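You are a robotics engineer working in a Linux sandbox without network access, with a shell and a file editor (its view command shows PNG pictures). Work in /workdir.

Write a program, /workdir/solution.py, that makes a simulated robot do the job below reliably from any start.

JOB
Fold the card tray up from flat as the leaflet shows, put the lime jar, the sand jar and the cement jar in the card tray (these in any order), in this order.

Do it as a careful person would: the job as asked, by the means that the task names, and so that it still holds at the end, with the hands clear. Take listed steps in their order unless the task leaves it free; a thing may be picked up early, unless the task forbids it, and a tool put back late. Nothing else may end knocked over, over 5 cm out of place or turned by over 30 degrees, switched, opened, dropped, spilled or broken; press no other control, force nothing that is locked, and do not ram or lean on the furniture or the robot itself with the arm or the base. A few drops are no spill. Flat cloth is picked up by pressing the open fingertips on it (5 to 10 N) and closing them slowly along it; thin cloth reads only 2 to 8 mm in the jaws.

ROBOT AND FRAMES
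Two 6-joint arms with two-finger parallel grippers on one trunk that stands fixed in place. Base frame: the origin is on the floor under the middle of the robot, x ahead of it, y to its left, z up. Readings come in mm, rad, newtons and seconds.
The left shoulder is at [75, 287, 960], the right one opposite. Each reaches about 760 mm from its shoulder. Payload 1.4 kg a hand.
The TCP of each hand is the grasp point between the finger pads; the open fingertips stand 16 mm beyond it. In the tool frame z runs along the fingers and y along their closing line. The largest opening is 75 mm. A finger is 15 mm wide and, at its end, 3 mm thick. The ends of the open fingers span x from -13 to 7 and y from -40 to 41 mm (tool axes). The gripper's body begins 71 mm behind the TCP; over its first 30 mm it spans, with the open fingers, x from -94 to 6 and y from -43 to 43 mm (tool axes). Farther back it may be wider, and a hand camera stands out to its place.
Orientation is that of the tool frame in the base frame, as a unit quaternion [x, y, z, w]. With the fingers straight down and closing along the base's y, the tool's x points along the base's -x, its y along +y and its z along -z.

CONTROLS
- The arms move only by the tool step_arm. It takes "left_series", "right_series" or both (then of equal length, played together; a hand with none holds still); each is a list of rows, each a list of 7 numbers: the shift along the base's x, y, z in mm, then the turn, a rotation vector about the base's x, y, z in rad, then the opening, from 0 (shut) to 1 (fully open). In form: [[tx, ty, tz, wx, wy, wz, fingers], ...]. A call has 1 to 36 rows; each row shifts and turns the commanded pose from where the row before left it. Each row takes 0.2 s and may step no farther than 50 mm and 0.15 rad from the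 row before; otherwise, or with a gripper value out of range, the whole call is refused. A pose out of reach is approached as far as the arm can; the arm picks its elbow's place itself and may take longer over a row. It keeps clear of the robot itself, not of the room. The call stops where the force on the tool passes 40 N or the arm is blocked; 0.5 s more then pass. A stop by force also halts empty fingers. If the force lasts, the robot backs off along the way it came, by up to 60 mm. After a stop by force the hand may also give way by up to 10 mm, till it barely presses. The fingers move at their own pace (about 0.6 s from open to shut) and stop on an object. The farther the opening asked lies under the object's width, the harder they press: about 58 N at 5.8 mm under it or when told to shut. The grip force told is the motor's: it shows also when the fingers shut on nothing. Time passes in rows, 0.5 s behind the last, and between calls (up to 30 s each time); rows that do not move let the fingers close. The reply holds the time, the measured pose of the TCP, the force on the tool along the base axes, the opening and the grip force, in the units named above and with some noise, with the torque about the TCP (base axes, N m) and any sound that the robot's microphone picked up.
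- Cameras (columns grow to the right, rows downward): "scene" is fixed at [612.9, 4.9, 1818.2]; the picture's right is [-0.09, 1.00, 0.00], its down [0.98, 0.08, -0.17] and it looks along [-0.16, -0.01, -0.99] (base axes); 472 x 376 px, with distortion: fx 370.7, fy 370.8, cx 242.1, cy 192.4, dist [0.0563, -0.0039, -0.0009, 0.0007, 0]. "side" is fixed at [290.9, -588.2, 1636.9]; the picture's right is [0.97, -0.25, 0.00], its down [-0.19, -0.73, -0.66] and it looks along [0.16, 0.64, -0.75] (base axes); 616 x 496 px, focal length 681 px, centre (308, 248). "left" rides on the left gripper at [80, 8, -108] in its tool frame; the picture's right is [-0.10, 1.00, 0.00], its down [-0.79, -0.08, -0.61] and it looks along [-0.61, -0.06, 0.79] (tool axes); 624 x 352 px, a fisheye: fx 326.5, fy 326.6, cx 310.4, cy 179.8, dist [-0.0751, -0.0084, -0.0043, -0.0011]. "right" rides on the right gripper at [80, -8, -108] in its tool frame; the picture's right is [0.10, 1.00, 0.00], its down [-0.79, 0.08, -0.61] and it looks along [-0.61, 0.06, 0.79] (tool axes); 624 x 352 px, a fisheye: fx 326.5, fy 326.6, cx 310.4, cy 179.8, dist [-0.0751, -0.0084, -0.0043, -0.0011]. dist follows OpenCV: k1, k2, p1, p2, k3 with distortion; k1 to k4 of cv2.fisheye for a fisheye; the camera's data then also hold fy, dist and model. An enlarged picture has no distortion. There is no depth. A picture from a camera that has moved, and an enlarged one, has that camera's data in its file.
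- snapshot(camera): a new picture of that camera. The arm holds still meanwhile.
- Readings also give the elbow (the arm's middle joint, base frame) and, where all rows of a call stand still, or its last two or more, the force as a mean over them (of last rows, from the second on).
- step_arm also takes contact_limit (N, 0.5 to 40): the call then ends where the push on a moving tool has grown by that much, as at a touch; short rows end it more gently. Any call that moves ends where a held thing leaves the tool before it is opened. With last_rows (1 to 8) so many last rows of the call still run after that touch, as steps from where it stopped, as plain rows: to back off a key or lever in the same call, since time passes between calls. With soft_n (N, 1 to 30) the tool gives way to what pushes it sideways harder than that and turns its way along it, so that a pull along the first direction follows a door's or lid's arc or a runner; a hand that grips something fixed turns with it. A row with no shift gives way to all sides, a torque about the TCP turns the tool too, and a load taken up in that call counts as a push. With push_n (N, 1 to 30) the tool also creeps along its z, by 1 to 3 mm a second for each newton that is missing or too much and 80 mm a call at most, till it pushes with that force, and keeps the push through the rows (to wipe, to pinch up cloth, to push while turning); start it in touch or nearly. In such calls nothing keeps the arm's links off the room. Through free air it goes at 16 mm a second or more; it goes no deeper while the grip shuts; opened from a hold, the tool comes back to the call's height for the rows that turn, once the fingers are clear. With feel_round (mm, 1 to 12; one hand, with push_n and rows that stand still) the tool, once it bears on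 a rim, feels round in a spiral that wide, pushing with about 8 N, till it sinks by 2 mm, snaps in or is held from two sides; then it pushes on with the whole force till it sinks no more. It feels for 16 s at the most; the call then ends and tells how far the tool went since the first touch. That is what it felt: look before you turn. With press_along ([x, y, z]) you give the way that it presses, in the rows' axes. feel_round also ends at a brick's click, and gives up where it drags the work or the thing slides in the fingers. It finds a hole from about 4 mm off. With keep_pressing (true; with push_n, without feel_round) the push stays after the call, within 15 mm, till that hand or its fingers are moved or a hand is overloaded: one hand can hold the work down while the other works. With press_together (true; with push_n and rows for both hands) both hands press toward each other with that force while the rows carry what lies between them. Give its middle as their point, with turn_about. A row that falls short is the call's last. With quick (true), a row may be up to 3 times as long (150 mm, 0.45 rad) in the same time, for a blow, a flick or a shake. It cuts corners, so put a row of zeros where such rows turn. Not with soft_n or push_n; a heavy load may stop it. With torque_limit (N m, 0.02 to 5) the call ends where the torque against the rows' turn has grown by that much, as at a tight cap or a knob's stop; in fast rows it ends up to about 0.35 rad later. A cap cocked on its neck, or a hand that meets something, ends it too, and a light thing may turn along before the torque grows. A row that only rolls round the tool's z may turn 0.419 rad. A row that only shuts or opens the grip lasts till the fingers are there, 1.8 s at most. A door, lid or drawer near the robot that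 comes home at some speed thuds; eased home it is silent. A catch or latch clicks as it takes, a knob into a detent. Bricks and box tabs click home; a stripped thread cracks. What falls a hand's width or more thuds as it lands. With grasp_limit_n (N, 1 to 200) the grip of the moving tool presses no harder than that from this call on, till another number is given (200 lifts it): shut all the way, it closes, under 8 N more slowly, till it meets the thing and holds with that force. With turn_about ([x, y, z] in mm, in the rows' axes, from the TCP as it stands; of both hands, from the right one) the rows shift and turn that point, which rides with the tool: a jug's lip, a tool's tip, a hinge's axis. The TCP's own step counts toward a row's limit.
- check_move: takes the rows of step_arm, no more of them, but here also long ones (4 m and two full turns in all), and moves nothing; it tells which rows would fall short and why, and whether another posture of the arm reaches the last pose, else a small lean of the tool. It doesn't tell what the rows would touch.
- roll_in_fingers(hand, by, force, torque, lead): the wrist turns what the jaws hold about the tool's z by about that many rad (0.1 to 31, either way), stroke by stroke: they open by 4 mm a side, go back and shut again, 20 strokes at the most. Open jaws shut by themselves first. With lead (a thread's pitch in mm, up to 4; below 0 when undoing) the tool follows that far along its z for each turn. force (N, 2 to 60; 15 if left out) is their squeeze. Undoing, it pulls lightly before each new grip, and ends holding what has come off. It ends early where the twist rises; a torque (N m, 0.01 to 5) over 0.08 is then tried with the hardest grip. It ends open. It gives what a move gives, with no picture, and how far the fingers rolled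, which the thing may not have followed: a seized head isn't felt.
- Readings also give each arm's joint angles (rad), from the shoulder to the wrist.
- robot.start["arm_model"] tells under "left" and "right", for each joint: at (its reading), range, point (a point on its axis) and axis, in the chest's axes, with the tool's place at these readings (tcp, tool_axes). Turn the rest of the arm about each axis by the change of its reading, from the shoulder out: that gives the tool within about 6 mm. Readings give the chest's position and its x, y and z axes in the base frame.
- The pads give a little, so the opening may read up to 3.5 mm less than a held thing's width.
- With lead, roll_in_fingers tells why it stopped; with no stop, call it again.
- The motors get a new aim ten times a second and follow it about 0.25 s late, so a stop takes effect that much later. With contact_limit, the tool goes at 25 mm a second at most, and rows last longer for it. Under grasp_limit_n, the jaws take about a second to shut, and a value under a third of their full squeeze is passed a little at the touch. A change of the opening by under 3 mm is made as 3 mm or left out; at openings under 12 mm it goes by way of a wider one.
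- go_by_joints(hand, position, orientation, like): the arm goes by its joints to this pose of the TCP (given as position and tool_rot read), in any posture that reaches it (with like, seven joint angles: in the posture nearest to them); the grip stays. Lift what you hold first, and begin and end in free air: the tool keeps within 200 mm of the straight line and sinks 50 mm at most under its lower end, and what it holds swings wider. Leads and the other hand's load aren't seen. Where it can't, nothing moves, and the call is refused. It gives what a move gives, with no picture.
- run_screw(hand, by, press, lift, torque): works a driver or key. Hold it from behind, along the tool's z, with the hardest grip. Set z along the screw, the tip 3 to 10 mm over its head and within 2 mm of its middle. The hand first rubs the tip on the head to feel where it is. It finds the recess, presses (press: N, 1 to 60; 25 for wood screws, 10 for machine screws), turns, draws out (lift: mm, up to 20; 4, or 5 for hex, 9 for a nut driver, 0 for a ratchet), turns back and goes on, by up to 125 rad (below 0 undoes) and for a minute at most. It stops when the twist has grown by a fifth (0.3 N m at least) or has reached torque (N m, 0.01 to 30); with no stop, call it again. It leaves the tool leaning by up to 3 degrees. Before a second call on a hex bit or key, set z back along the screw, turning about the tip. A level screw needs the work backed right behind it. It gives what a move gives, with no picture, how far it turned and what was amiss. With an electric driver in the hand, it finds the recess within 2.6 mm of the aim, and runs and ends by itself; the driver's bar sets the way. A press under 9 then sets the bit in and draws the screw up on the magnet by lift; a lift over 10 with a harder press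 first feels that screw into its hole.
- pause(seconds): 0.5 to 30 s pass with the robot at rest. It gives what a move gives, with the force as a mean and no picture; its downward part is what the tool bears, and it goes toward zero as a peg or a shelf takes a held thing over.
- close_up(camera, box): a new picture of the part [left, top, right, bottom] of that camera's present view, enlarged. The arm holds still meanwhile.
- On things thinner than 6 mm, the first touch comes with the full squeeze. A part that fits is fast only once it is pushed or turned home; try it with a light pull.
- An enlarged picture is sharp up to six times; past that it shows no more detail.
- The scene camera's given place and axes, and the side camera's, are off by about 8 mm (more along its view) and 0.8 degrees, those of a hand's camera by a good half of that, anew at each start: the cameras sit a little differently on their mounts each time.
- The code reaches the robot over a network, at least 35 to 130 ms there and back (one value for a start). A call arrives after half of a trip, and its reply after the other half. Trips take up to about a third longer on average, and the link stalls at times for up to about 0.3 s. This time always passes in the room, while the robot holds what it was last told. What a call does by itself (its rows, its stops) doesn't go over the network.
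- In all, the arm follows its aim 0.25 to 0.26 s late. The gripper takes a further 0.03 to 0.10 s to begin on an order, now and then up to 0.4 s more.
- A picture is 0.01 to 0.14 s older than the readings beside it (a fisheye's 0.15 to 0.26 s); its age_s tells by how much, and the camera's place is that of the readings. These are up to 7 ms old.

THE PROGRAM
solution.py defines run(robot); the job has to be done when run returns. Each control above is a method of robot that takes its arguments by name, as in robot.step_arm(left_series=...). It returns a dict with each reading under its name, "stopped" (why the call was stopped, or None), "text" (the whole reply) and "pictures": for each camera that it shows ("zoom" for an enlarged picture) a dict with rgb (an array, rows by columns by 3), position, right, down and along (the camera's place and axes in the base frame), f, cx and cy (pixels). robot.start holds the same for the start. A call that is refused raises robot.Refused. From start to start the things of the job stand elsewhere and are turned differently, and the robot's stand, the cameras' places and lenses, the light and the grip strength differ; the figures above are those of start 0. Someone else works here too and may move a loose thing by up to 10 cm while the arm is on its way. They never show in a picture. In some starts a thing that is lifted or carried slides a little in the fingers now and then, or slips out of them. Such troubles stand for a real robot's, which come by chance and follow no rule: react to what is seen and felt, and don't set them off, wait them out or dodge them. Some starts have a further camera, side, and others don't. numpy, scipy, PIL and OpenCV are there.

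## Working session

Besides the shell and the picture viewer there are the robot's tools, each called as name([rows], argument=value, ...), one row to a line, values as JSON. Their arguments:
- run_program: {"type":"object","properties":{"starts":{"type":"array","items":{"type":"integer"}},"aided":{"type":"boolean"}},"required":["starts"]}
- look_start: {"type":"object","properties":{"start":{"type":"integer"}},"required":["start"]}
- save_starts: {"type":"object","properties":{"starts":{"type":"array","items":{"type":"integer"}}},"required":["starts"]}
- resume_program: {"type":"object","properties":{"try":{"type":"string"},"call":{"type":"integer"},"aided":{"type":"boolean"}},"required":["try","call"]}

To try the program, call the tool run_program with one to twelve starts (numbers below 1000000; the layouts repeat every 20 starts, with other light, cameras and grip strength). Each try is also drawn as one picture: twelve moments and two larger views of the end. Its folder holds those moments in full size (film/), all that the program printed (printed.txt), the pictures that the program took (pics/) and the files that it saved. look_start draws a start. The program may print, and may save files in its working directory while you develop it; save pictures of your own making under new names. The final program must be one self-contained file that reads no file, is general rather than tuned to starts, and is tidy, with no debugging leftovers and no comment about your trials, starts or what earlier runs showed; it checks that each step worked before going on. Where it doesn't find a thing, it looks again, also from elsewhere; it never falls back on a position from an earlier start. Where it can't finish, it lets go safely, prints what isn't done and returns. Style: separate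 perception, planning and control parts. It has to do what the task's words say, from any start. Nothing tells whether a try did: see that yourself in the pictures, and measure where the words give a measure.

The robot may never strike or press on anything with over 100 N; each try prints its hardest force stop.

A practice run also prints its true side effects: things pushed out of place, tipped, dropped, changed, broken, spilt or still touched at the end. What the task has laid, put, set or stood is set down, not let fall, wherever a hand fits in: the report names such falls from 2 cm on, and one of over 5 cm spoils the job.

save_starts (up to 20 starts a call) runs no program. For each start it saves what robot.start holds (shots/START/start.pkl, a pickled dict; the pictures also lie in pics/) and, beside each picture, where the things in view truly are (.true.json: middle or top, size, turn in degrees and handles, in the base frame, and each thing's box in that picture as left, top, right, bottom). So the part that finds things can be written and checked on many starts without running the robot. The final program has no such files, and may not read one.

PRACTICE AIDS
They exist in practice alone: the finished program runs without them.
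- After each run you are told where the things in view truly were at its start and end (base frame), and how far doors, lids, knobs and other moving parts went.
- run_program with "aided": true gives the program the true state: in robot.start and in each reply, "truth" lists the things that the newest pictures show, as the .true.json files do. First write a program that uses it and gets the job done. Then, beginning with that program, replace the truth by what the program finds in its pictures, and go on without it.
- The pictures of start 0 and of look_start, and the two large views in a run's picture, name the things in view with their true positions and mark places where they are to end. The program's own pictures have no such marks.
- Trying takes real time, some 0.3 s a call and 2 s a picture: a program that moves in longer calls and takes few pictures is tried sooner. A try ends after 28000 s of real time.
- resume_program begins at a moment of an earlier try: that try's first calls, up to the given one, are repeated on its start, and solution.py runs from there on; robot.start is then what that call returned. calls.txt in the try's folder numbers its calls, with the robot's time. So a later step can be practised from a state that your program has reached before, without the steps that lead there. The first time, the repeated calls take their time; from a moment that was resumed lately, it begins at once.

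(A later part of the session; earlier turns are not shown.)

run_program(starts=[500,501,502,503,504,505,506,507,508,509])

```text
start 500: the program ran to its end; ended at 737 s after 447 calls; force stops 1, the hardest at 40 N; side effects: none; picture: runs/102_start500/film.png
truly, at the start (base frame, mm): card tray middle [418.0, 129.0, 741.0], turned -87.0 degrees; lime jar middle [477.0, -167.0, 777.0], turned -102.0 degrees; card tray inside top [422.0, 129.0, 743.0], turned -87.0 degrees; sand jar middle [557.0, -183.0, 777.0], turned -102.0 degrees; cement jar middle [637.0, -199.0, 777.0], turned -102.0 degrees; card tray front wall middle [322.0, 124.0, 741.0], turned to 0.0 degrees (shut 90.0, open 0.0); card tray left front ear middle [317.0, 258.0, 741.0], turned to 0.0 degrees (shut 90.0, open 0.0); card tray right front ear middle [331.0, -11.0, 741.0], turned to 0.0 degrees (shut 90.0, open 0.0); card tray left outer wall middle [411.0, 266.0, 741.0], turned to 0.0 degrees (shut 90.0, open 0.0); card tray right outer wall middle [425.0, -9.0, 741.0], turned to 0.0 degrees (shut 90.0, open 0.0); card tray left wall top middle [409.0, 298.0, 741.0], turned to 0.0 degrees (shut 90.0, open 0.0); card tray back wall middle [514.0, 133.0, 741.0], turned to 0.0 degrees (shut 90.0, open 0.0); card tray right wall top middle [427.0, -41.0, 741.0], turned to 0.0 degrees (shut 90.0, open 0.0); card tray left inner wall middle [408.0, 330.0, 741.0], turned to 0.0 degrees (shut 90.0, open 0.0); card tray left back ear middle [505.0, 268.0, 741.0], turned to 0.0 degrees (shut 90.0, open 0.0); card tray right inner wall middle [428.0, -73.0, 741.0], turned to 0.0 degrees (shut 90.0, open 0.0)
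truly, at the end (base frame, mm): card tray middle [391.0, 66.0, 741.0], turned -90.0 degrees; lime jar middle [386.0, 124.0, 776.0], turned -56.0 degrees; card tray inside top [395.0, 66.0, 743.0], turned -90.0 degrees; sand jar middle [408.0, 66.0, 776.0], turned -56.0 degrees; cement jar middle [387.0, 7.0, 776.0], turned -56.0 degrees; card tray left wall top middle [391.0, 171.0, 800.0], turned to 80.9 degrees (shut 90.0, open 0.0); card tray left front ear middle [354.0, 171.0, 769.0], turned to 89.6 degrees (shut 90.0, open 0.0); card tray left outer wall middle [391.0, 174.0, 771.0], turned to 89.6 degrees (shut 90.0, open 0.0); card tray left inner wall middle [391.0, 167.0, 772.0], turned to 98.3 degrees (shut 90.0, open 0.0); card tray left back ear middle [428.0, 171.0, 770.0], turned to 89.6 degrees (shut 90.0, open 0.0); card tray right wall top middle [391.0, -39.0, 800.0], turned to 82.8 degrees (shut 90.0, open 0.0); card tray right front ear middle [355.0, -39.0, 769.0], turned to 89.6 degrees (shut 90.0, open 0.0); jar tray middle [557.0, -183.0, 745.0], turned -102.0 degrees
truly, parts that move: card tray front wall turns from 90 (shut) to 0 (open) degrees: 0 at the start, 0 to 131 on the way, 90.3 at the end; card tray left front ear turns from 90 (shut) to 0 (open) degrees: 0 at the start, -0.1 to 155.6 on the way, 89.6 at the end; card tray right front ear turns from 90 (shut) to 0 (open) degrees: 0 at the start, 0 to 145.7 on the way, 89.6 at the end; card tray left outer wall turns from 90 (shut) to 0 (open) degrees: 0 at the start, 0 to 90.5 on the way, 89.6 at the end; card tray right outer wall turns from 90 (shut) to 0 (open) degrees: 0 at the start, 0 to 91 on the way, 89.6 at the end; card tray left wall top turns from 90 (shut) to 0 (open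) degrees: 0 at the start, 0 to 81 on the way, 80.9 at the end; card tray back wall turns from 90 (shut) to 0 (open) degrees: 0 at the start, 0 to 152.7 on the way, 89.4 at the end; card tray right wall top turns from 90 (shut) to 0 (open) degrees: 0 at the start, 0 to 98 on the way, 82.8 at the end
The tray is folded and holds the three jars.

start 501: the program ran to its end; ended at 772 s after 462 calls; force stops 0; side effects: none; picture: runs/102_start501/film.png
truly, at the start (base frame, mm): card tray middle [355.0, 174.0, 741.0], turned -85.0 degrees; lime jar middle [428.0, -204.0, 777.0], turned -68.0 degrees; card tray inside top [359.0, 174.0, 743.0], turned -85.0 degrees; sand jar middle [504.0, -174.0, 777.0], turned -68.0 degrees; cement jar middle [580.0, -143.0, 777.0], turned -68.0 degrees; card tray front wall middle [260.0, 165.0, 741.0], turned to 0.0 degrees (shut 90.0, open 0.0); card tray right front ear middle [274.0, 31.0, 741.0], turned to 0.0 degrees (shut 90.0, open 0.0); card tray right outer wall middle [368.0, 37.0, 741.0], turned to 0.0 degrees (shut 90.0, open 0.0); card tray right wall top middle [371.0, 5.0, 741.0], turned to 0.0 degrees (shut 90.0, open 0.0); card tray back wall middle [450.0, 183.0, 741.0], turned to 0.0 degrees (shut 90.0, open 0.0); card tray right inner wall middle [374.0, -27.0, 741.0], turned to 0.0 degrees (shut 90.0, open 0.0); card tray right back ear middle [461.0, 48.0, 741.0], turned to 0.0 degrees (shut 90.0, open 0.0); card tray left front ear middle [248.0, 299.0, 741.0], turned to 0.0 degrees (shut 90.0, open 0.0); card tray left outer wall middle [342.0, 311.0, 741.0], turned to 0.0 degrees (shut 90.0, open 0.0); card tray left wall top middle [339.0, 343.0, 741.0], turned to 0.0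 degrees (shut 90.0, open 0.0); card tray left back ear middle [436.0, 317.0, 741.0], turned to 0.0 degrees (shut 90.0, open 0.0)
truly, at the end (base frame, mm): card tray middle [388.0, 59.0, 741.0], turned -90.0 degrees; lime jar middle [405.0, 58.0, 776.0], turned -23.0 degrees; card tray inside top [392.0, 59.0, 743.0], turned -90.0 degrees; sand jar middle [383.0, 113.0, 776.0], turned -23.0 degrees; cement jar middle [379.0, -3.0, 776.0], turned 22.0 degrees; card tray left wall top middle [388.0, 164.0, 800.0], turned to 82.8 degrees (shut 90.0, open 0.0); card tray left front ear middle [351.0, 164.0, 769.0], turned to 89.6 degrees (shut 90.0, open 0.0); card tray left outer wall middle [388.0, 167.0, 771.0], turned to 89.6 degrees (shut 90.0, open 0.0); card tray left inner wall middle [388.0, 160.0, 772.0], turned to 96.4 degrees (shut 90.0, open 0.0); card tray left back ear middle [425.0, 164.0, 770.0], turned to 89.6 degrees (shut 90.0, open 0.0); jar tray middle [504.0, -174.0, 745.0], turned -68.0 degrees; card tray right wall top middle [387.0, -46.0, 800.0], turned to 82.3 degrees (shut 90.0, open 0.0); card tray right front ear middle [351.0, -46.0, 769.0], turned to 89.6 degrees (shut 90.0, open 0.0); card tray right outer wall middle [387.0, -50.0, 771.0], turned to 89.6 degrees (shut 90.0, open 0.0); card tray right inner wall middle [387.0, -42.0, 772.0], turned to 96.9 degrees (shut 90.0, open 0.0)
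truly, parts that move: card tray front wall turns from 90 (shut) to 0 (open) degrees: 0 at the start, 0 to 129.9 on the way, 90.2 at the end; card tray right front ear turns from 90 (shut) to 0 (open) degrees: 0 at the start, 0 to 148.2 on the way, 89.6 at the end; card tray right outer wall turns from 90 (shut) to 0 (open) degrees: 0 at the start, 0 to 91.2 on the way, 89.6 at the end; card tray right wall top turns from 90 (shut) to 0 (open) degrees: 0 at the start, -0.2 to 82.6 on the way, 82.3 at the end; card tray back wall turns from 90 (shut) to 0 (open) degrees: 0 at the start, 0 to 153.3 on the way, 89.4 at the end; card tray right inner wall turns from 90 (shut) to 0 (open) degrees: 0 at the start, -0.2 to 101.3 on the way, 96.9 at the end; card tray right back ear turns from 90 (shut) to 0 (open) degrees: 0 at the start, -45 to 145.6 on the way, 89.6 at the end; card tray left front ear turns from 90 (shut) to 0 (open) degrees: 0 at the start, 0 to 159 on the way, 89.6 at the end
The tray is folded and holds the three jars.

start 502: the program ran to its end; ended at 742 s after 447 calls; force stops 1, the hardest at 40 N; side effects: none; picture: runs/102_start502/film.png
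truly, at the start (base frame, mm): card tray middle [315.0, 130.0, 741.0], turned -90.0 degrees; lime jar middle [488.0, -186.0, 777.0], turned 93.0 degrees; card tray inside top [319.0, 130.0, 743.0], turned -90.0 degrees; sand jar middle [406.0, -189.0, 777.0], turned 93.0 degrees; cement jar middle [324.0, -193.0, 777.0], turned 93.0 degrees; jar tray middle [406.0, -189.0, 745.0], turned 93.0 degrees; card tray back wall middle [411.0, 130.0, 741.0], turned to 0.0 degrees (shut 90.0, open 0.0); card tray right inner wall middle [315.0, -72.0, 741.0], turned to 0.0 degrees (shut 90.0, open 0.0); card tray left back ear middle [409.0, 265.0, 741.0], turned to 0.0 degrees (shut 90.0, open 0.0); card tray left outer wall middle [315.0, 268.0, 741.0], turned to 0.0 degrees (shut 90.0, open 0.0); card tray right wall top middle [315.0, -40.0, 741.0], turned to 0.0 degrees (shut 90.0, open 0.0); card tray left wall top middle [315.0, 300.0, 741.0], turned to 0.0 degrees (shut 90.0, open 0.0); card tray front wall middle [219.0, 130.0, 741.0], turned to 0.0 degrees (shut 90.0, open 0.0); card tray right outer wall middle [315.0, -8.0, 741.0], turned to 0.0 degrees (shut 90.0, open 0.0); card tray right back ear middle [409.0, -5.0, 741.0], turned to 0.0 degrees (shut 90.0, open 0.0); card tray left front ear middle [221.0, 265.0, 741.0], turned to 0.0 degrees (shut 90.0, open 0.0)
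truly, at the end (base frame, mm): card tray middle [392.0, 62.0, 741.0], turned -90.0 degrees; lime jar middle [384.0, 4.0, 776.0], turned 139.0 degrees; card tray inside top [396.0, 62.0, 743.0], turned -90.0 degrees; sand jar middle [385.0, 118.0, 776.0], turned 138.0 degrees; cement jar middle [407.0, 64.0, 776.0], turned 138.0 degrees; jar tray middle [406.0, -189.0, 745.0], turned 93.0 degrees; card tray left wall top middle [391.0, 167.0, 800.0], turned to 80.9 degrees (shut 90.0, open 0.0); card tray left front ear middle [355.0, 167.0, 769.0], turned to 89.6 degrees (shut 90.0, open 0.0); card tray left outer wall middle [391.0, 170.0, 771.0], turned to 89.6 degrees (shut 90.0, open 0.0); card tray left inner wall middle [392.0, 163.0, 772.0], turned to 98.3 degrees (shut 90.0, open 0.0); card tray left back ear middle [429.0, 167.0, 770.0], turned to 89.6 degrees (shut 90.0, open 0.0); card tray right wall top middle [393.0, -43.0, 800.0], turned to 83.7 degrees (shut 90.0, open 0.0)
truly, parts that move: card tray back wall turns from 90 (shut) to 0 (open) degrees: 0 at the start, 0 to 154.3 on the way, 89.4 at the end; card tray right inner wall turns from 90 (shut) to 0 (open) degrees: 0 at the start, -0.1 to 102.3 on the way, 95.5 at the end; card tray left back ear turns from 90 (shut) to 0 (open) degrees: 0 at the start, -49.6 to 157.1 on the way, 89.6 at the end; card tray left outer wall turns from 90 (shut) to 0 (open) degrees: 0 at the start, 0 to 90.4 on the way, 89.6 at the end; card tray right wall top turns from 90 (shut) to 0 (open) degrees: 0 at the start, -0.2 to 92.8 on the way, 83.7 at the end; card tray left wall top turns from 90 (shut) to 0 (open) degrees: 0 at the start, -0.1 to 81.2 on the way, 80.9 at the end; card tray front wall turns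 from 90 (shut) to 0 (open) degrees: 0 at the start, 0 to 132 on the way, 89.8 at the end; card tray right outer wall turns from 90 (shut) to 0 (open) degrees: 0 at the start, 0 to 91.6 on the way, 89.5 at the end
raising a wall: stopped in row 22 (left hand): the force on the tool passed its limit at 40 N (the readings are from after the stop); the commanded pose is now the measured one
The tray is folded and holds the three jars.

start 503: the program ran to its end; ended at 840 s after 506 calls; force stops 1, the hardest at 40 N; side effects: none; picture: runs/102_start503/film.png
truly, at the start (base frame, mm): card tray middle [415.0, 230.0, 741.0], turned -90.0 degrees; lime jar middle [515.0, -83.0, 777.0], turned 91.0 degrees; card tray inside top [419.0, 230.0, 743.0], turned -90.0 degrees; sand jar middle [433.0, -84.0, 777.0], turned 91.0 degrees; cement jar middle [351.0, -85.0, 777.0], turned 91.0 degrees; card tray front wall middle [319.0, 230.0, 741.0], turned to 0.0 degrees (shut 90.0, open 0.0); card tray right front ear middle [321.0, 95.0, 741.0], turned to 0.0 degrees (shut 90.0, open 0.0); card tray right outer wall middle [415.0, 92.0, 741.0], turned to 0.0 degrees (shut 90.0, open 0.0); card tray left front ear middle [321.0, 365.0, 741.0], turned to 0.0 degrees (shut 90.0, open 0.0); card tray right wall top middle [415.0, 60.0, 741.0], turned to 0.0 degrees (shut 90.0, open 0.0); card tray left outer wall middle [415.0, 368.0, 741.0], turned to 0.0 degrees (shut 90.0, open 0.0); card tray back wall middle [511.0, 230.0, 741.0], turned to 0.0 degrees (shut 90.0, open 0.0); card tray right inner wall middle [415.0, 28.0, 741.0], turned to 0.0 degrees (shut 90.0, open 0.0); card tray left wall top middle [415.0, 400.0, 741.0], turned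 to 0.0 degrees (shut 90.0, open 0.0); card tray right back ear middle [509.0, 95.0, 741.0], turned to 0.0 degrees (shut 90.0, open 0.0); card tray left back ear middle [509.0, 365.0, 741.0], turned to 0.0 degrees (shut 90.0, open 0.0)
truly, at the end (base frame, mm): card tray middle [384.0, 117.0, 741.0], turned -91.0 degrees; lime jar middle [378.0, 55.0, 776.0], turned 136.0 degrees; card tray inside top [388.0, 117.0, 743.0], turned -91.0 degrees; sand jar middle [401.0, 115.0, 776.0], turned 136.0 degrees; cement jar middle [381.0, 174.0, 776.0], turned 135.0 degrees; card tray left wall top middle [385.0, 222.0, 800.0], turned to 82.0 degrees (shut 90.0, open 0.0); card tray left front ear middle [348.0, 222.0, 769.0], turned to 89.6 degrees (shut 90.0, open 0.0); card tray left outer wall middle [385.0, 225.0, 771.0], turned to 89.6 degrees (shut 90.0, open 0.0); card tray left inner wall middle [385.0, 218.0, 772.0], turned to 97.3 degrees (shut 90.0, open 0.0); card tray left back ear middle [422.0, 222.0, 770.0], turned to 89.6 degrees (shut 90.0, open 0.0); card tray front wall middle [318.0, 118.0, 771.0], turned to 90.4 degrees (shut 90.0, open 0.0)
truly, parts that move: card tray front wall turns from 90 (shut) to 0 (open) degrees: 0 at the start, 0 to 125.4 on the way, 90.4 at the end; card tray right front ear turns from 90 (shut) to 0 (open) degrees: 0 at the start, 0 to 144.8 on the way, 89.6 at the end; card tray right outer wall turns from 90 (shut) to 0 (open) degrees: 0 at the start, 0 to 91.3 on the way, 89.6 at the end; card tray left front ear turns from 90 (shut) to 0 (open) degrees: 0 at the start, 0 to 155.9 on the way, 89.6 at the end; card tray right wall top turns from 90 (shut) to 0 (open) degrees: 0 at the start, -0.1 to 97.6 on the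 way, 82.1 at the end; card tray left outer wall turns from 90 (shut) to 0 (open) degrees: 0 at the start, 0 to 90.5 on the way, 89.6 at the end; card tray back wall turns from 90 (shut) to 0 (open) degrees: 0 at the start, 0 to 152.5 on the way, 89.4 at the end; card tray right inner wall turns from 90 (shut) to 0 (open) degrees: 0 at the start, -0.1 to 104.4 on the way, 97.1 at the end
raising a wall: stopped in row 3 (left hand): the force on the tool passed its limit at 40 N (the readings are from after the stop); the commanded pose is now the measured one
The tray is folded and holds the three jars.

start 504: the program ran to its end; ended at 759 s after 466 calls; force stops 1, the hardest at 40 N; side effects: none; picture: runs/102_start504/film.png
truly, at the start (base frame, mm): card tray middle [315.0, 130.0, 741.0], turned -90.0 degrees; lime jar middle [463.0, -250.0, 777.0], turned 79.0 degrees; card tray inside top [319.0, 130.0, 743.0], turned -90.0 degrees; sand jar middle [383.0, -234.0, 777.0], turned 79.0 degrees; cement jar middle [302.0, -219.0, 777.0], turned 79.0 degrees; jar tray middle [383.0, -234.0, 745.0], turned 79.0 degrees; card tray right inner wall middle [315.0, -72.0, 741.0], turned to 0.0 degrees (shut 90.0, open 0.0); card tray right wall top middle [315.0, -40.0, 741.0], turned to 0.0 degrees (shut 90.0, open 0.0); card tray front wall middle [219.0, 130.0, 741.0], turned to 0.0 degrees (shut 90.0, open 0.0); card tray right front ear middle [221.0, -5.0, 741.0], turned to 0.0 degrees (shut 90.0, open 0.0); card tray right outer wall middle [315.0, -8.0, 741.0], turned to 0.0 degrees (shut 90.0, open 0.0); card tray right back ear middle [409.0, -5.0, 741.0], turned to 0.0 degrees (shut 90.0, open 0.0); card tray back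 wall middle [411.0, 130.0, 741.0], turned to 0.0 degrees (shut 90.0, open 0.0); card tray left front ear middle [221.0, 265.0, 741.0], turned to 0.0 degrees (shut 90.0, open 0.0); card tray left outer wall middle [315.0, 268.0, 741.0], turned to 0.0 degrees (shut 90.0, open 0.0); card tray left wall top middle [315.0, 300.0, 741.0], turned to 0.0 degrees (shut 90.0, open 0.0)
truly, at the end (base frame, mm): card tray middle [391.0, 62.0, 741.0], turned -90.0 degrees; lime jar middle [387.0, 3.0, 776.0], turned 124.0 degrees; card tray inside top [395.0, 62.0, 743.0], turned -90.0 degrees; sand jar middle [408.0, 61.0, 776.0], turned 124.0 degrees; cement jar middle [386.0, 122.0, 776.0], turned 124.0 degrees; jar tray middle [383.0, -234.0, 745.0], turned 79.0 degrees; card tray left wall top middle [391.0, 167.0, 800.0], turned to 80.0 degrees (shut 90.0, open 0.0); card tray left front ear middle [354.0, 167.0, 769.0], turned to 89.6 degrees (shut 90.0, open 0.0); card tray left outer wall middle [391.0, 171.0, 771.0], turned to 89.6 degrees (shut 90.0, open 0.0); card tray left inner wall middle [391.0, 164.0, 772.0], turned to 99.2 degrees (shut 90.0, open 0.0); card tray left back ear middle [428.0, 167.0, 770.0], turned to 89.6 degrees (shut 90.0, open 0.0); card tray right wall top middle [391.0, -43.0, 800.0], turned to 81.5 degrees (shut 90.0, open 0.0); card tray right outer wall middle [391.0, -46.0, 771.0], turned to 89.6 degrees (shut 90.0, open 0.0)
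truly, parts that move: card tray right inner wall turns from 90 (shut) to 0 (open) degrees: 0 at the start, 0 to 103.4 on the way, 97.7 at the end; card tray right wall top turns from 90 (shut) to 0 (open) degrees: 0 at the start, -0.1 to 81.7 on the way, 81.5 at the end; card tray front wall turns from 90 (shut) to 0 (open) degrees: 0 at the start, 0 to 134.7 on the way, 90.3 at the end; card tray right front ear turns from 90 (shut) to 0 (open) degrees: 0 at the start, -0.6 to 147 on the way, 89.6 at the end; card tray right outer wall turns from 90 (shut) to 0 (open) degrees: 0 at the start, 0 to 91.7 on the way, 89.6 at the end; card tray right back ear turns from 90 (shut) to 0 (open) degrees: 0 at the start, -42.6 to 148.5 on the way, 89.6 at the end; card tray back wall turns from 90 (shut) to 0 (open) degrees: 0 at the start, 0 to 152.6 on the way, 89.3 at the end; card tray left front ear turns from 90 (shut) to 0 (open) degrees: 0 at the start, -0.6 to 160 on the way, 89.6 at the end
raising a wall: stopped in row 23 (left hand): the force on the tool passed its limit at 40 N (the readings are from after the stop); the commanded pose is now the measured one
The tray is folded and holds the three jars.

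start 505: the program ran to its end; ended at 779 s after 471 calls; force stops 1, the hardest at 40 N; side effects: none; picture: runs/102_start505/film.png
truly, at the start (base frame, mm): card tray middle [365.0, 230.0, 741.0], turned -90.0 degrees; lime jar middle [537.0, -98.0, 777.0], turned 82.0 degrees; card tray inside top [369.0, 230.0, 743.0], turned -90.0 degrees; sand jar middle [456.0, -86.0, 777.0], turned 82.0 degrees; cement jar middle [375.0, -74.0, 777.0], turned 82.0 degrees; card tray front wall middle [269.0, 230.0, 741.0], turned to 0.0 degrees (shut 90.0, open 0.0); card tray right front ear middle [271.0, 95.0, 741.0], turned to 0.0 degrees (shut 90.0, open 0.0); card tray right outer wall middle [365.0, 92.0, 741.0], turned to 0.0 degrees (shut 90.0, open 0.0); card tray right wall top middle [365.0, 60.0, 741.0], turned to 0.0 degrees (shut 90.0, open 0.0); card tray right inner wall middle [365.0, 28.0, 741.0], turned to 0.0 degrees (shut 90.0, open 0.0); card tray back wall middle [461.0, 230.0, 741.0], turned to 0.0 degrees (shut 90.0, open 0.0); card tray right back ear middle [459.0, 95.0, 741.0], turned to 0.0 degrees (shut 90.0, open 0.0); card tray left front ear middle [271.0, 365.0, 741.0], turned to 0.0 degrees (shut 90.0, open 0.0); card tray left outer wall middle [365.0, 368.0, 741.0], turned to 0.0 degrees (shut 90.0, open 0.0); card tray left wall top middle [365.0, 400.0, 741.0], turned to 0.0 degrees (shut 90.0, open 0.0); card tray left back ear middle [459.0, 365.0, 741.0], turned to 0.0 degrees (shut 90.0, open 0.0)
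truly, at the end (base frame, mm): card tray middle [390.0, 125.0, 741.0], turned -90.0 degrees; lime jar middle [385.0, 66.0, 776.0], turned 127.0 degrees; card tray inside top [394.0, 125.0, 743.0], turned -90.0 degrees; sand jar middle [407.0, 124.0, 776.0], turned 127.0 degrees; cement jar middle [387.0, 180.0, 776.0], turned 127.0 degrees; card tray left wall top middle [390.0, 230.0, 800.0], turned to 81.9 degrees (shut 90.0, open 0.0); card tray left front ear middle [354.0, 230.0, 769.0], turned to 89.6 degrees (shut 90.0, open 0.0); card tray left outer wall middle [390.0, 233.0, 771.0], turned to 89.6 degrees (shut 90.0, open 0.0); card tray left inner wall middle [390.0, 226.0, 772.0], turned to 97.3 degrees (shut 90.0, open 0.0); card tray left back ear middle [427.0, 230.0, 770.0], turned to 89.6 degrees (shut 90.0, open 0.0); card tray front wall middle [324.0, 124.0, 771.0], turned to 90.1 degrees (shut 90.0, open 0.0)
truly, parts that move: card tray front wall turns from 90 (shut) to 0 (open) degrees: 0 at the start, 0 to 133.7 on the way, 90.1 at the end; card tray right front ear turns from 90 (shut) to 0 (open) degrees: 0 at the start, -0.1 to 145.5 on the way, 89.6 at the end; card tray right outer wall turns from 90 (shut) to 0 (open) degrees: 0 at the start, 0 to 91.4 on the way, 89.6 at the end; card tray right wall top turns from 90 (shut) to 0 (open) degrees: 0 at the start, -0.2 to 81.2 on the way, 80.8 at the end; card tray right inner wall turns from 90 (shut) to 0 (open) degrees: 0 at the start, -0.1 to 111.3 on the way, 98.4 at the end; card tray back wall turns from 90 (shut) to 0 (open) degrees: 0 at the start, 0 to 151.5 on the way, 89.4 at the end; card tray right back ear turns from 90 (shut) to 0 (open) degrees: 0 at the start, -38.7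 to 144 on the way, 89.6 at the end; card tray left front ear turns from 90 (shut) to 0 (open) degrees: 0 at the start, 0 to 149.9 on the way, 89.6 at the end
raising a wall: the wall slipped from the fingers
The tray is folded and holds the three jars.

start 506: the program ran to its end; ended at 777 s after 454 calls; force stops 0; side effects: none; picture: runs/102_start506/film.png
truly, at the start (base frame, mm): card tray middle [395.0, 126.0, 741.0], turned -88.0 degrees; lime jar middle [486.0, -180.0, 777.0], turned -92.0 degrees; card tray inside top [399.0, 126.0, 743.0], turned -88.0 degrees; sand jar middle [568.0, -183.0, 777.0], turned -92.0 degrees; cement jar middle [650.0, -186.0, 777.0], turned -92.0 degrees; card tray front wall middle [300.0, 123.0, 741.0], turned to 0.0 degrees (shut 90.0, open 0.0); card tray right front ear middle [305.0, -12.0, 741.0], turned to 0.0 degrees (shut 90.0, open 0.0); card tray left front ear middle [298.0, 258.0, 741.0], turned to 0.0 degrees (shut 90.0, open 0.0); card tray right outer wall middle [399.0, -12.0, 741.0], turned to 0.0 degrees (shut 90.0, open 0.0); card tray left outer wall middle [392.0, 263.0, 741.0], turned to 0.0 degrees (shut 90.0, open 0.0); card tray right wall top middle [400.0, -44.0, 741.0], turned to 0.0 degrees (shut 90.0, open 0.0); card tray left wall top middle [391.0, 295.0, 741.0], turned to 0.0 degrees (shut 90.0, open 0.0); card tray right inner wall middle [401.0, -76.0, 741.0], turned to 0.0 degrees (shut 90.0, open 0.0); card tray back wall middle [491.0, 128.0, 741.0], turned to 0.0 degrees (shut 90.0, open 0.0); card tray left inner wall middle [390.0, 327.0, 741.0], turned to 0.0 degrees (shut 90.0, open 0.0); card tray right back ear middle [493.0, -7.0, 741.0],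 turned to 0.0 degrees (shut 90.0, open 0.0)
truly, at the end (base frame, mm): card tray middle [392.0, 61.0, 741.0], turned -89.0 degrees; lime jar middle [385.0, 114.0, 776.0], turned -46.0 degrees; card tray inside top [396.0, 61.0, 743.0], turned -89.0 degrees; sand jar middle [408.0, 61.0, 776.0], turned -46.0 degrees; cement jar middle [383.0, 3.0, 776.0], turned -1.0 degrees; card tray left wall top middle [391.0, 166.0, 800.0], turned to 80.5 degrees (shut 90.0, open 0.0); card tray left front ear middle [354.0, 166.0, 769.0], turned to 89.6 degrees (shut 90.0, open 0.0); card tray left outer wall middle [391.0, 170.0, 771.0], turned to 89.6 degrees (shut 90.0, open 0.0); card tray left inner wall middle [391.0, 163.0, 772.0], turned to 98.7 degrees (shut 90.0, open 0.0); card tray left back ear middle [428.0, 167.0, 770.0], turned to 89.6 degrees (shut 90.0, open 0.0); card tray right wall top middle [393.0, -44.0, 800.0], turned to 82.3 degrees (shut 90.0, open 0.0); card tray right front ear middle [357.0, -44.0, 769.0], turned to 89.6 degrees (shut 90.0, open 0.0)
truly, parts that move: card tray front wall turns from 90 (shut) to 0 (open) degrees: 0 at the start, 0 to 127.8 on the way, 90.4 at the end; card tray right front ear turns from 90 (shut) to 0 (open) degrees: 0 at the start, 0 to 148.4 on the way, 89.6 at the end; card tray left front ear turns from 90 (shut) to 0 (open) degrees: 0 at the start, 0 to 151.6 on the way, 89.6 at the end; card tray right outer wall turns from 90 (shut) to 0 (open) degrees: 0 at the start, 0 to 91.3 on the way, 89.6 at the end; card tray left outer wall turns from 90 (shut) to 0 (open) degrees: 0 at the start, 0 to 90.5 on the way, 89.6 at the end; card tray right wall top turns from 90 (shut) to 0 (open) degrees: 0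 at the start, -0.1 to 95.8 on the way, 82.3 at the end; card tray left wall top turns from 90 (shut) to 0 (open) degrees: 0 at the start, -0.1 to 97.9 on the way, 80.5 at the end; card tray right inner wall turns from 90 (shut) to 0 (open) degrees: 0 at the start, -0.1 to 104 on the way, 96.9 at the end
The tray is folded and holds the three jars.

start 507: the program ran to its end; ended at 768 s after 449 calls; force stops 0; side effects: none; picture: runs/102_start507/film.png
truly, at the start (base frame, mm): card tray middle [303.0, 123.0, 741.0], turned -94.0 degrees; lime jar middle [248.0, -192.0, 777.0], turned -91.0 degrees; card tray inside top [307.0, 123.0, 743.0], turned -94.0 degrees; sand jar middle [330.0, -194.0, 777.0], turned -91.0 degrees; cement jar middle [412.0, -196.0, 777.0], turned -91.0 degrees; jar tray middle [330.0, -194.0, 745.0], turned -91.0 degrees; card tray right inner wall middle [290.0, -78.0, 741.0], turned to 0.0 degrees (shut 90.0, open 0.0); card tray right wall top middle [292.0, -46.0, 741.0], turned to 0.0 degrees (shut 90.0, open 0.0); card tray right back ear middle [389.0, -17.0, 741.0], turned to 0.0 degrees (shut 90.0, open 0.0); card tray front wall middle [208.0, 129.0, 741.0], turned to 0.0 degrees (shut 90.0, open 0.0); card tray right outer wall middle [294.0, -14.0, 741.0], turned to 0.0 degrees (shut 90.0, open 0.0); card tray right front ear middle [201.0, -5.0, 741.0], turned to 0.0 degrees (shut 90.0, open 0.0); card tray back wall middle [399.0, 117.0, 741.0], turned to 0.0 degrees (shut 90.0, open 0.0); card tray left outer wall middle [312.0, 261.0, 741.0], turned to 0.0 degrees (shut 90.0, open 0.0); card tray left front ear middle [218.0, 264.0, 741.0], turned to 0.0 degrees (shut 90.0, open 0.0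); card tray left wall top middle [314.0, 293.0, 741.0], turned to 0.0 degrees (shut 90.0, open 0.0)
truly, at the end (base frame, mm): card tray middle [389.0, 56.0, 741.0], turned -91.0 degrees; lime jar middle [383.0, -5.0, 776.0], turned -91.0 degrees; card tray inside top [393.0, 56.0, 743.0], turned -91.0 degrees; sand jar middle [407.0, 58.0, 776.0], turned -46.0 degrees; cement jar middle [384.0, 113.0, 776.0], turned -45.0 degrees; jar tray middle [330.0, -194.0, 745.0], turned -91.0 degrees; card tray left wall top middle [391.0, 161.0, 800.0], turned to 80.6 degrees (shut 90.0, open 0.0); card tray left outer wall middle [391.0, 165.0, 771.0], turned to 89.6 degrees (shut 90.0, open 0.0); card tray left inner wall middle [391.0, 158.0, 772.0], turned to 98.6 degrees (shut 90.0, open 0.0); card tray left back ear middle [428.0, 161.0, 770.0], turned to 89.6 degrees (shut 90.0, open 0.0); card tray right wall top middle [387.0, -49.0, 800.0], turned to 85.1 degrees (shut 90.0, open 0.0); card tray right front ear middle [351.0, -48.0, 769.0], turned to 89.6 degrees (shut 90.0, open 0.0); card tray right outer wall middle [387.0, -52.0, 771.0], turned to 89.5 degrees (shut 90.0, open 0.0)
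truly, parts that move: card tray right inner wall turns from 90 (shut) to 0 (open) degrees: 0 at the start, 0 to 96 on the way, 94.2 at the end; card tray right wall top turns from 90 (shut) to 0 (open) degrees: 0 at the start, 0 to 97.4 on the way, 85.1 at the end; card tray right back ear turns from 90 (shut) to 0 (open) degrees: 0 at the start, -47.7 to 138.9 on the way, 89.6 at the end; card tray front wall turns from 90 (shut) to 0 (open) degrees: 0 at the start, 0 to 125.8 on the way, 89.6 at the end; card tray right outer wall turns from 90 (shut) to 0 (open) degrees: 0 at the start, 0 to 91.3 on the way, 89.5 at the end; card tray right front ear turns from 90 (shut) to 0 (open) degrees: 0 at the start, 0 to 147.4 on the way, 89.6 at the end; card tray back wall turns from 90 (shut) to 0 (open) degrees: 0 at the start, 0 to 153.9 on the way, 89.3 at the end; card tray left outer wall turns from 90 (shut) to 0 (open) degrees: 0 at the start, -0.1 to 90.5 on the way, 89.6 at the end
The tray is folded and holds the three jars.

start 508: the program ran to its end; ended at 788 s after 464 calls; force stops 2, the hardest at 40 N; side effects: none; picture: runs/102_start508/film.png
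truly, at the start (base frame, mm): card tray middle [365.0, 180.0, 741.0], turned -90.0 degrees; lime jar middle [323.0, -140.0, 777.0], turned -90.0 degrees; card tray inside top [369.0, 180.0, 743.0], turned -90.0 degrees; sand jar middle [405.0, -140.0, 777.0], turned -90.0 degrees; cement jar middle [487.0, -140.0, 777.0], turned -90.0 degrees; jar tray middle [405.0, -140.0, 745.0], turned -90.0 degrees; card tray front wall middle [269.0, 180.0, 741.0], turned to 0.0 degrees (shut 90.0, open 0.0); card tray right front ear middle [271.0, 45.0, 741.0], turned to 0.0 degrees (shut 90.0, open 0.0); card tray right outer wall middle [365.0, 42.0, 741.0], turned to 0.0 degrees (shut 90.0, open 0.0); card tray right inner wall middle [365.0, -22.0, 741.0], turned to 0.0 degrees (shut 90.0, open 0.0); card tray right wall top middle [365.0, 10.0, 741.0], turned to 0.0 degrees (shut 90.0, open 0.0); card tray back wall middle [461.0, 180.0, 741.0], turned to 0.0 degrees (shut 90.0, open 0.0); card tray right back ear middle [459.0, 45.0, 741.0], turned to 0.0 degrees (shut 90.0, open 0.0); card tray left front ear middle [271.0, 315.0, 741.0], turned to 0.0 degrees (shut 90.0, open 0.0); card tray left outer wall middle [365.0, 318.0, 741.0], turned to 0.0 degrees (shut 90.0, open 0.0); card tray left wall top middle [365.0, 350.0, 741.0], turned to 0.0 degrees (shut 90.0, open 0.0)
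truly, at the end (base frame, mm): card tray middle [396.0, 65.0, 741.0], turned -91.0 degrees; lime jar middle [411.0, 65.0, 776.0], turned -46.0 degrees; card tray inside top [400.0, 65.0, 743.0], turned -91.0 degrees; sand jar middle [389.0, 119.0, 776.0], turned -46.0 degrees; cement jar middle [388.0, 6.0, 776.0], turned -46.0 degrees; card tray left wall top middle [398.0, 171.0, 800.0], turned to 81.0 degrees (shut 90.0, open 0.0); card tray left front ear middle [362.0, 171.0, 769.0], turned to 89.6 degrees (shut 90.0, open 0.0); jar tray middle [405.0, -140.0, 745.0], turned -90.0 degrees; card tray left outer wall middle [398.0, 174.0, 771.0], turned to 89.6 degrees (shut 90.0, open 0.0); card tray left inner wall middle [398.0, 167.0, 772.0], turned to 98.2 degrees (shut 90.0, open 0.0); card tray left back ear middle [435.0, 170.0, 770.0], turned to 89.6 degrees (shut 90.0, open 0.0); card tray right wall top middle [394.0, -40.0, 800.0], turned to 81.9 degrees (shut 90.0, open 0.0); card tray right front ear middle [357.0, -39.0, 769.0], turned to 89.6 degrees (shut 90.0, open 0.0)
truly, parts that move: card tray front wall turns from 90 (shut) to 0 (open) degrees: 0 at the start, 0 to 133.3 on the way, 90.1 at the end; card tray right front ear turns from 90 (shut) to 0 (open) degrees: 0 at the start, 0 to 149.2 on the way, 89.6 at the end; card tray right outer wall turns from 90 (shut) to 0 (open) degrees: 0 at the start, 0 to 90.9 on the way, 89.6 at the end; card tray right inner wall turns from 90 (shut) to 0 (open) degrees: 0 at the start, -0.2 to 104.5 on the way, 97.3 at the end; card tray right wall top turns from 90 (shut) to 0 (open) degrees: 0 at the start, -0.1 to 82.6 on the way, 81.9 at the end; card tray back wall turns from 90 (shut) to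 0 (open) degrees: 0 at the start, 0 to 154.2 on the way, 89.3 at the end; card tray right back ear turns from 90 (shut) to 0 (open) degrees: 0 at the start, -48.6 to 147.7 on the way, 89.6 at the end; card tray left front ear turns from 90 (shut) to 0 (open) degrees: 0 at the start, 0 to 157.3 on the way, 89.6 at the end
raising a wall: stopped in row 3 (left hand): the force on the tool passed its limit at 40 N (the readings are from after the stop); the commanded pose is now the measured one
The tray is folded and holds the three jars.

start 509: the program ran to its end; ended at 744 s after 453 calls; force stops 0; side effects: none; picture: runs/102_start509/film.png
truly, at the start (base frame, mm): card tray middle [365.0, 230.0, 741.0], turned -90.0 degrees; lime jar middle [278.0, -105.0, 777.0], turned -88.0 degrees; card tray inside top [369.0, 230.0, 743.0], turned -90.0 degrees; sand jar middle [360.0, -103.0, 777.0], turned -88.0 degrees; cement jar middle [442.0, -100.0, 777.0], turned -88.0 degrees; jar tray middle [360.0, -103.0, 745.0], turned -88.0 degrees; card tray front wall middle [269.0, 230.0, 741.0], turned to 0.0 degrees (shut 90.0, open 0.0); card tray right outer wall middle [365.0, 93.0, 741.0], turned to 0.0 degrees (shut 90.0, open 0.0); card tray back wall middle [461.0, 230.0, 741.0], turned to 0.0 degrees (shut 90.0, open 0.0); card tray right inner wall middle [365.0, 28.0, 741.0], turned to 0.0 degrees (shut 90.0, open 0.0); card tray right front ear middle [271.0, 95.0, 741.0], turned to 0.0 degrees (shut 90.0, open 0.0); card tray right wall top middle [365.0, 60.0, 741.0], turned to 0.0 degrees (shut 90.0, open 0.0); card tray right back ear middle [459.0, 96.0, 741.0], turned to 0.0 degrees (shut 90.0, open 0.0); card tray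 left outer wall middle [365.0, 368.0, 741.0], turned to 0.0 degrees (shut 90.0, open 0.0); card tray left front ear middle [271.0, 365.0, 741.0], turned to 0.0 degrees (shut 90.0, open 0.0); card tray left back ear middle [459.0, 365.0, 741.0], turned to 0.0 degrees (shut 90.0, open 0.0)
truly, at the end (base frame, mm): card tray middle [397.0, 100.0, 741.0], turned -92.0 degrees; lime jar middle [387.0, 40.0, 776.0], turned -45.0 degrees; card tray inside top [401.0, 100.0, 743.0], turned -92.0 degrees; sand jar middle [410.0, 96.0, 776.0], turned -45.0 degrees; cement jar middle [391.0, 151.0, 776.0], turned -45.0 degrees; card tray left wall top middle [400.0, 206.0, 800.0], turned to 80.6 degrees (shut 90.0, open 0.0); card tray left front ear middle [363.0, 207.0, 769.0], turned to 89.6 degrees (shut 90.0, open 0.0); card tray left outer wall middle [400.0, 209.0, 771.0], turned to 89.6 degrees (shut 90.0, open 0.0); card tray left inner wall middle [400.0, 202.0, 772.0], turned to 98.6 degrees (shut 90.0, open 0.0); card tray left back ear middle [437.0, 205.0, 770.0], turned to 89.6 degrees (shut 90.0, open 0.0); jar tray middle [360.0, -103.0, 745.0], turned -88.0 degrees; card tray leaflet middle [669.0, 381.0, 873.0], turned -90.0 degrees; card tray front wall middle [331.0, 102.0, 771.0], turned to 90.4 degrees (shut 90.0, open 0.0)
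truly, parts that move: card tray front wall turns from 90 (shut) to 0 (open) degrees: 0 at the start, 0 to 135.9 on the way, 90.4 at the end; card tray right outer wall turns from 90 (shut) to 0 (open) degrees: 0 at the start, 0 to 91.2 on the way, 89.5 at the end; card tray back wall turns from 90 (shut) to 0 (open) degrees: 0 at the start, 0 to 149.7 on the way, 89.3 at the end; card tray right inner wall turns from 90 (shut) to 0 (open) degrees: 0 at the start, 0 to 95.2 on the way, 94.3 at the end; card tray right front ear turns from 90 (shut) to 0 (open) degrees: 0 at the start, -1.9 to 148 on the way, 89.6 at the end; card tray right wall top turns from 90 (shut) to 0 (open) degrees: 0 at the start, -0.1 to 99 on the way, 85 at the end; card tray right back ear turns from 90 (shut) to 0 (open) degrees: 0 at the start, -31.6 to 145.7 on the way, 89.6 at the end; card tray left outer wall turns from 90 (shut) to 0 (open) degrees: 0 at the start, 0 to 90.4 on the way, 89.6 at the end
The tray is folded and holds the three jars.
```

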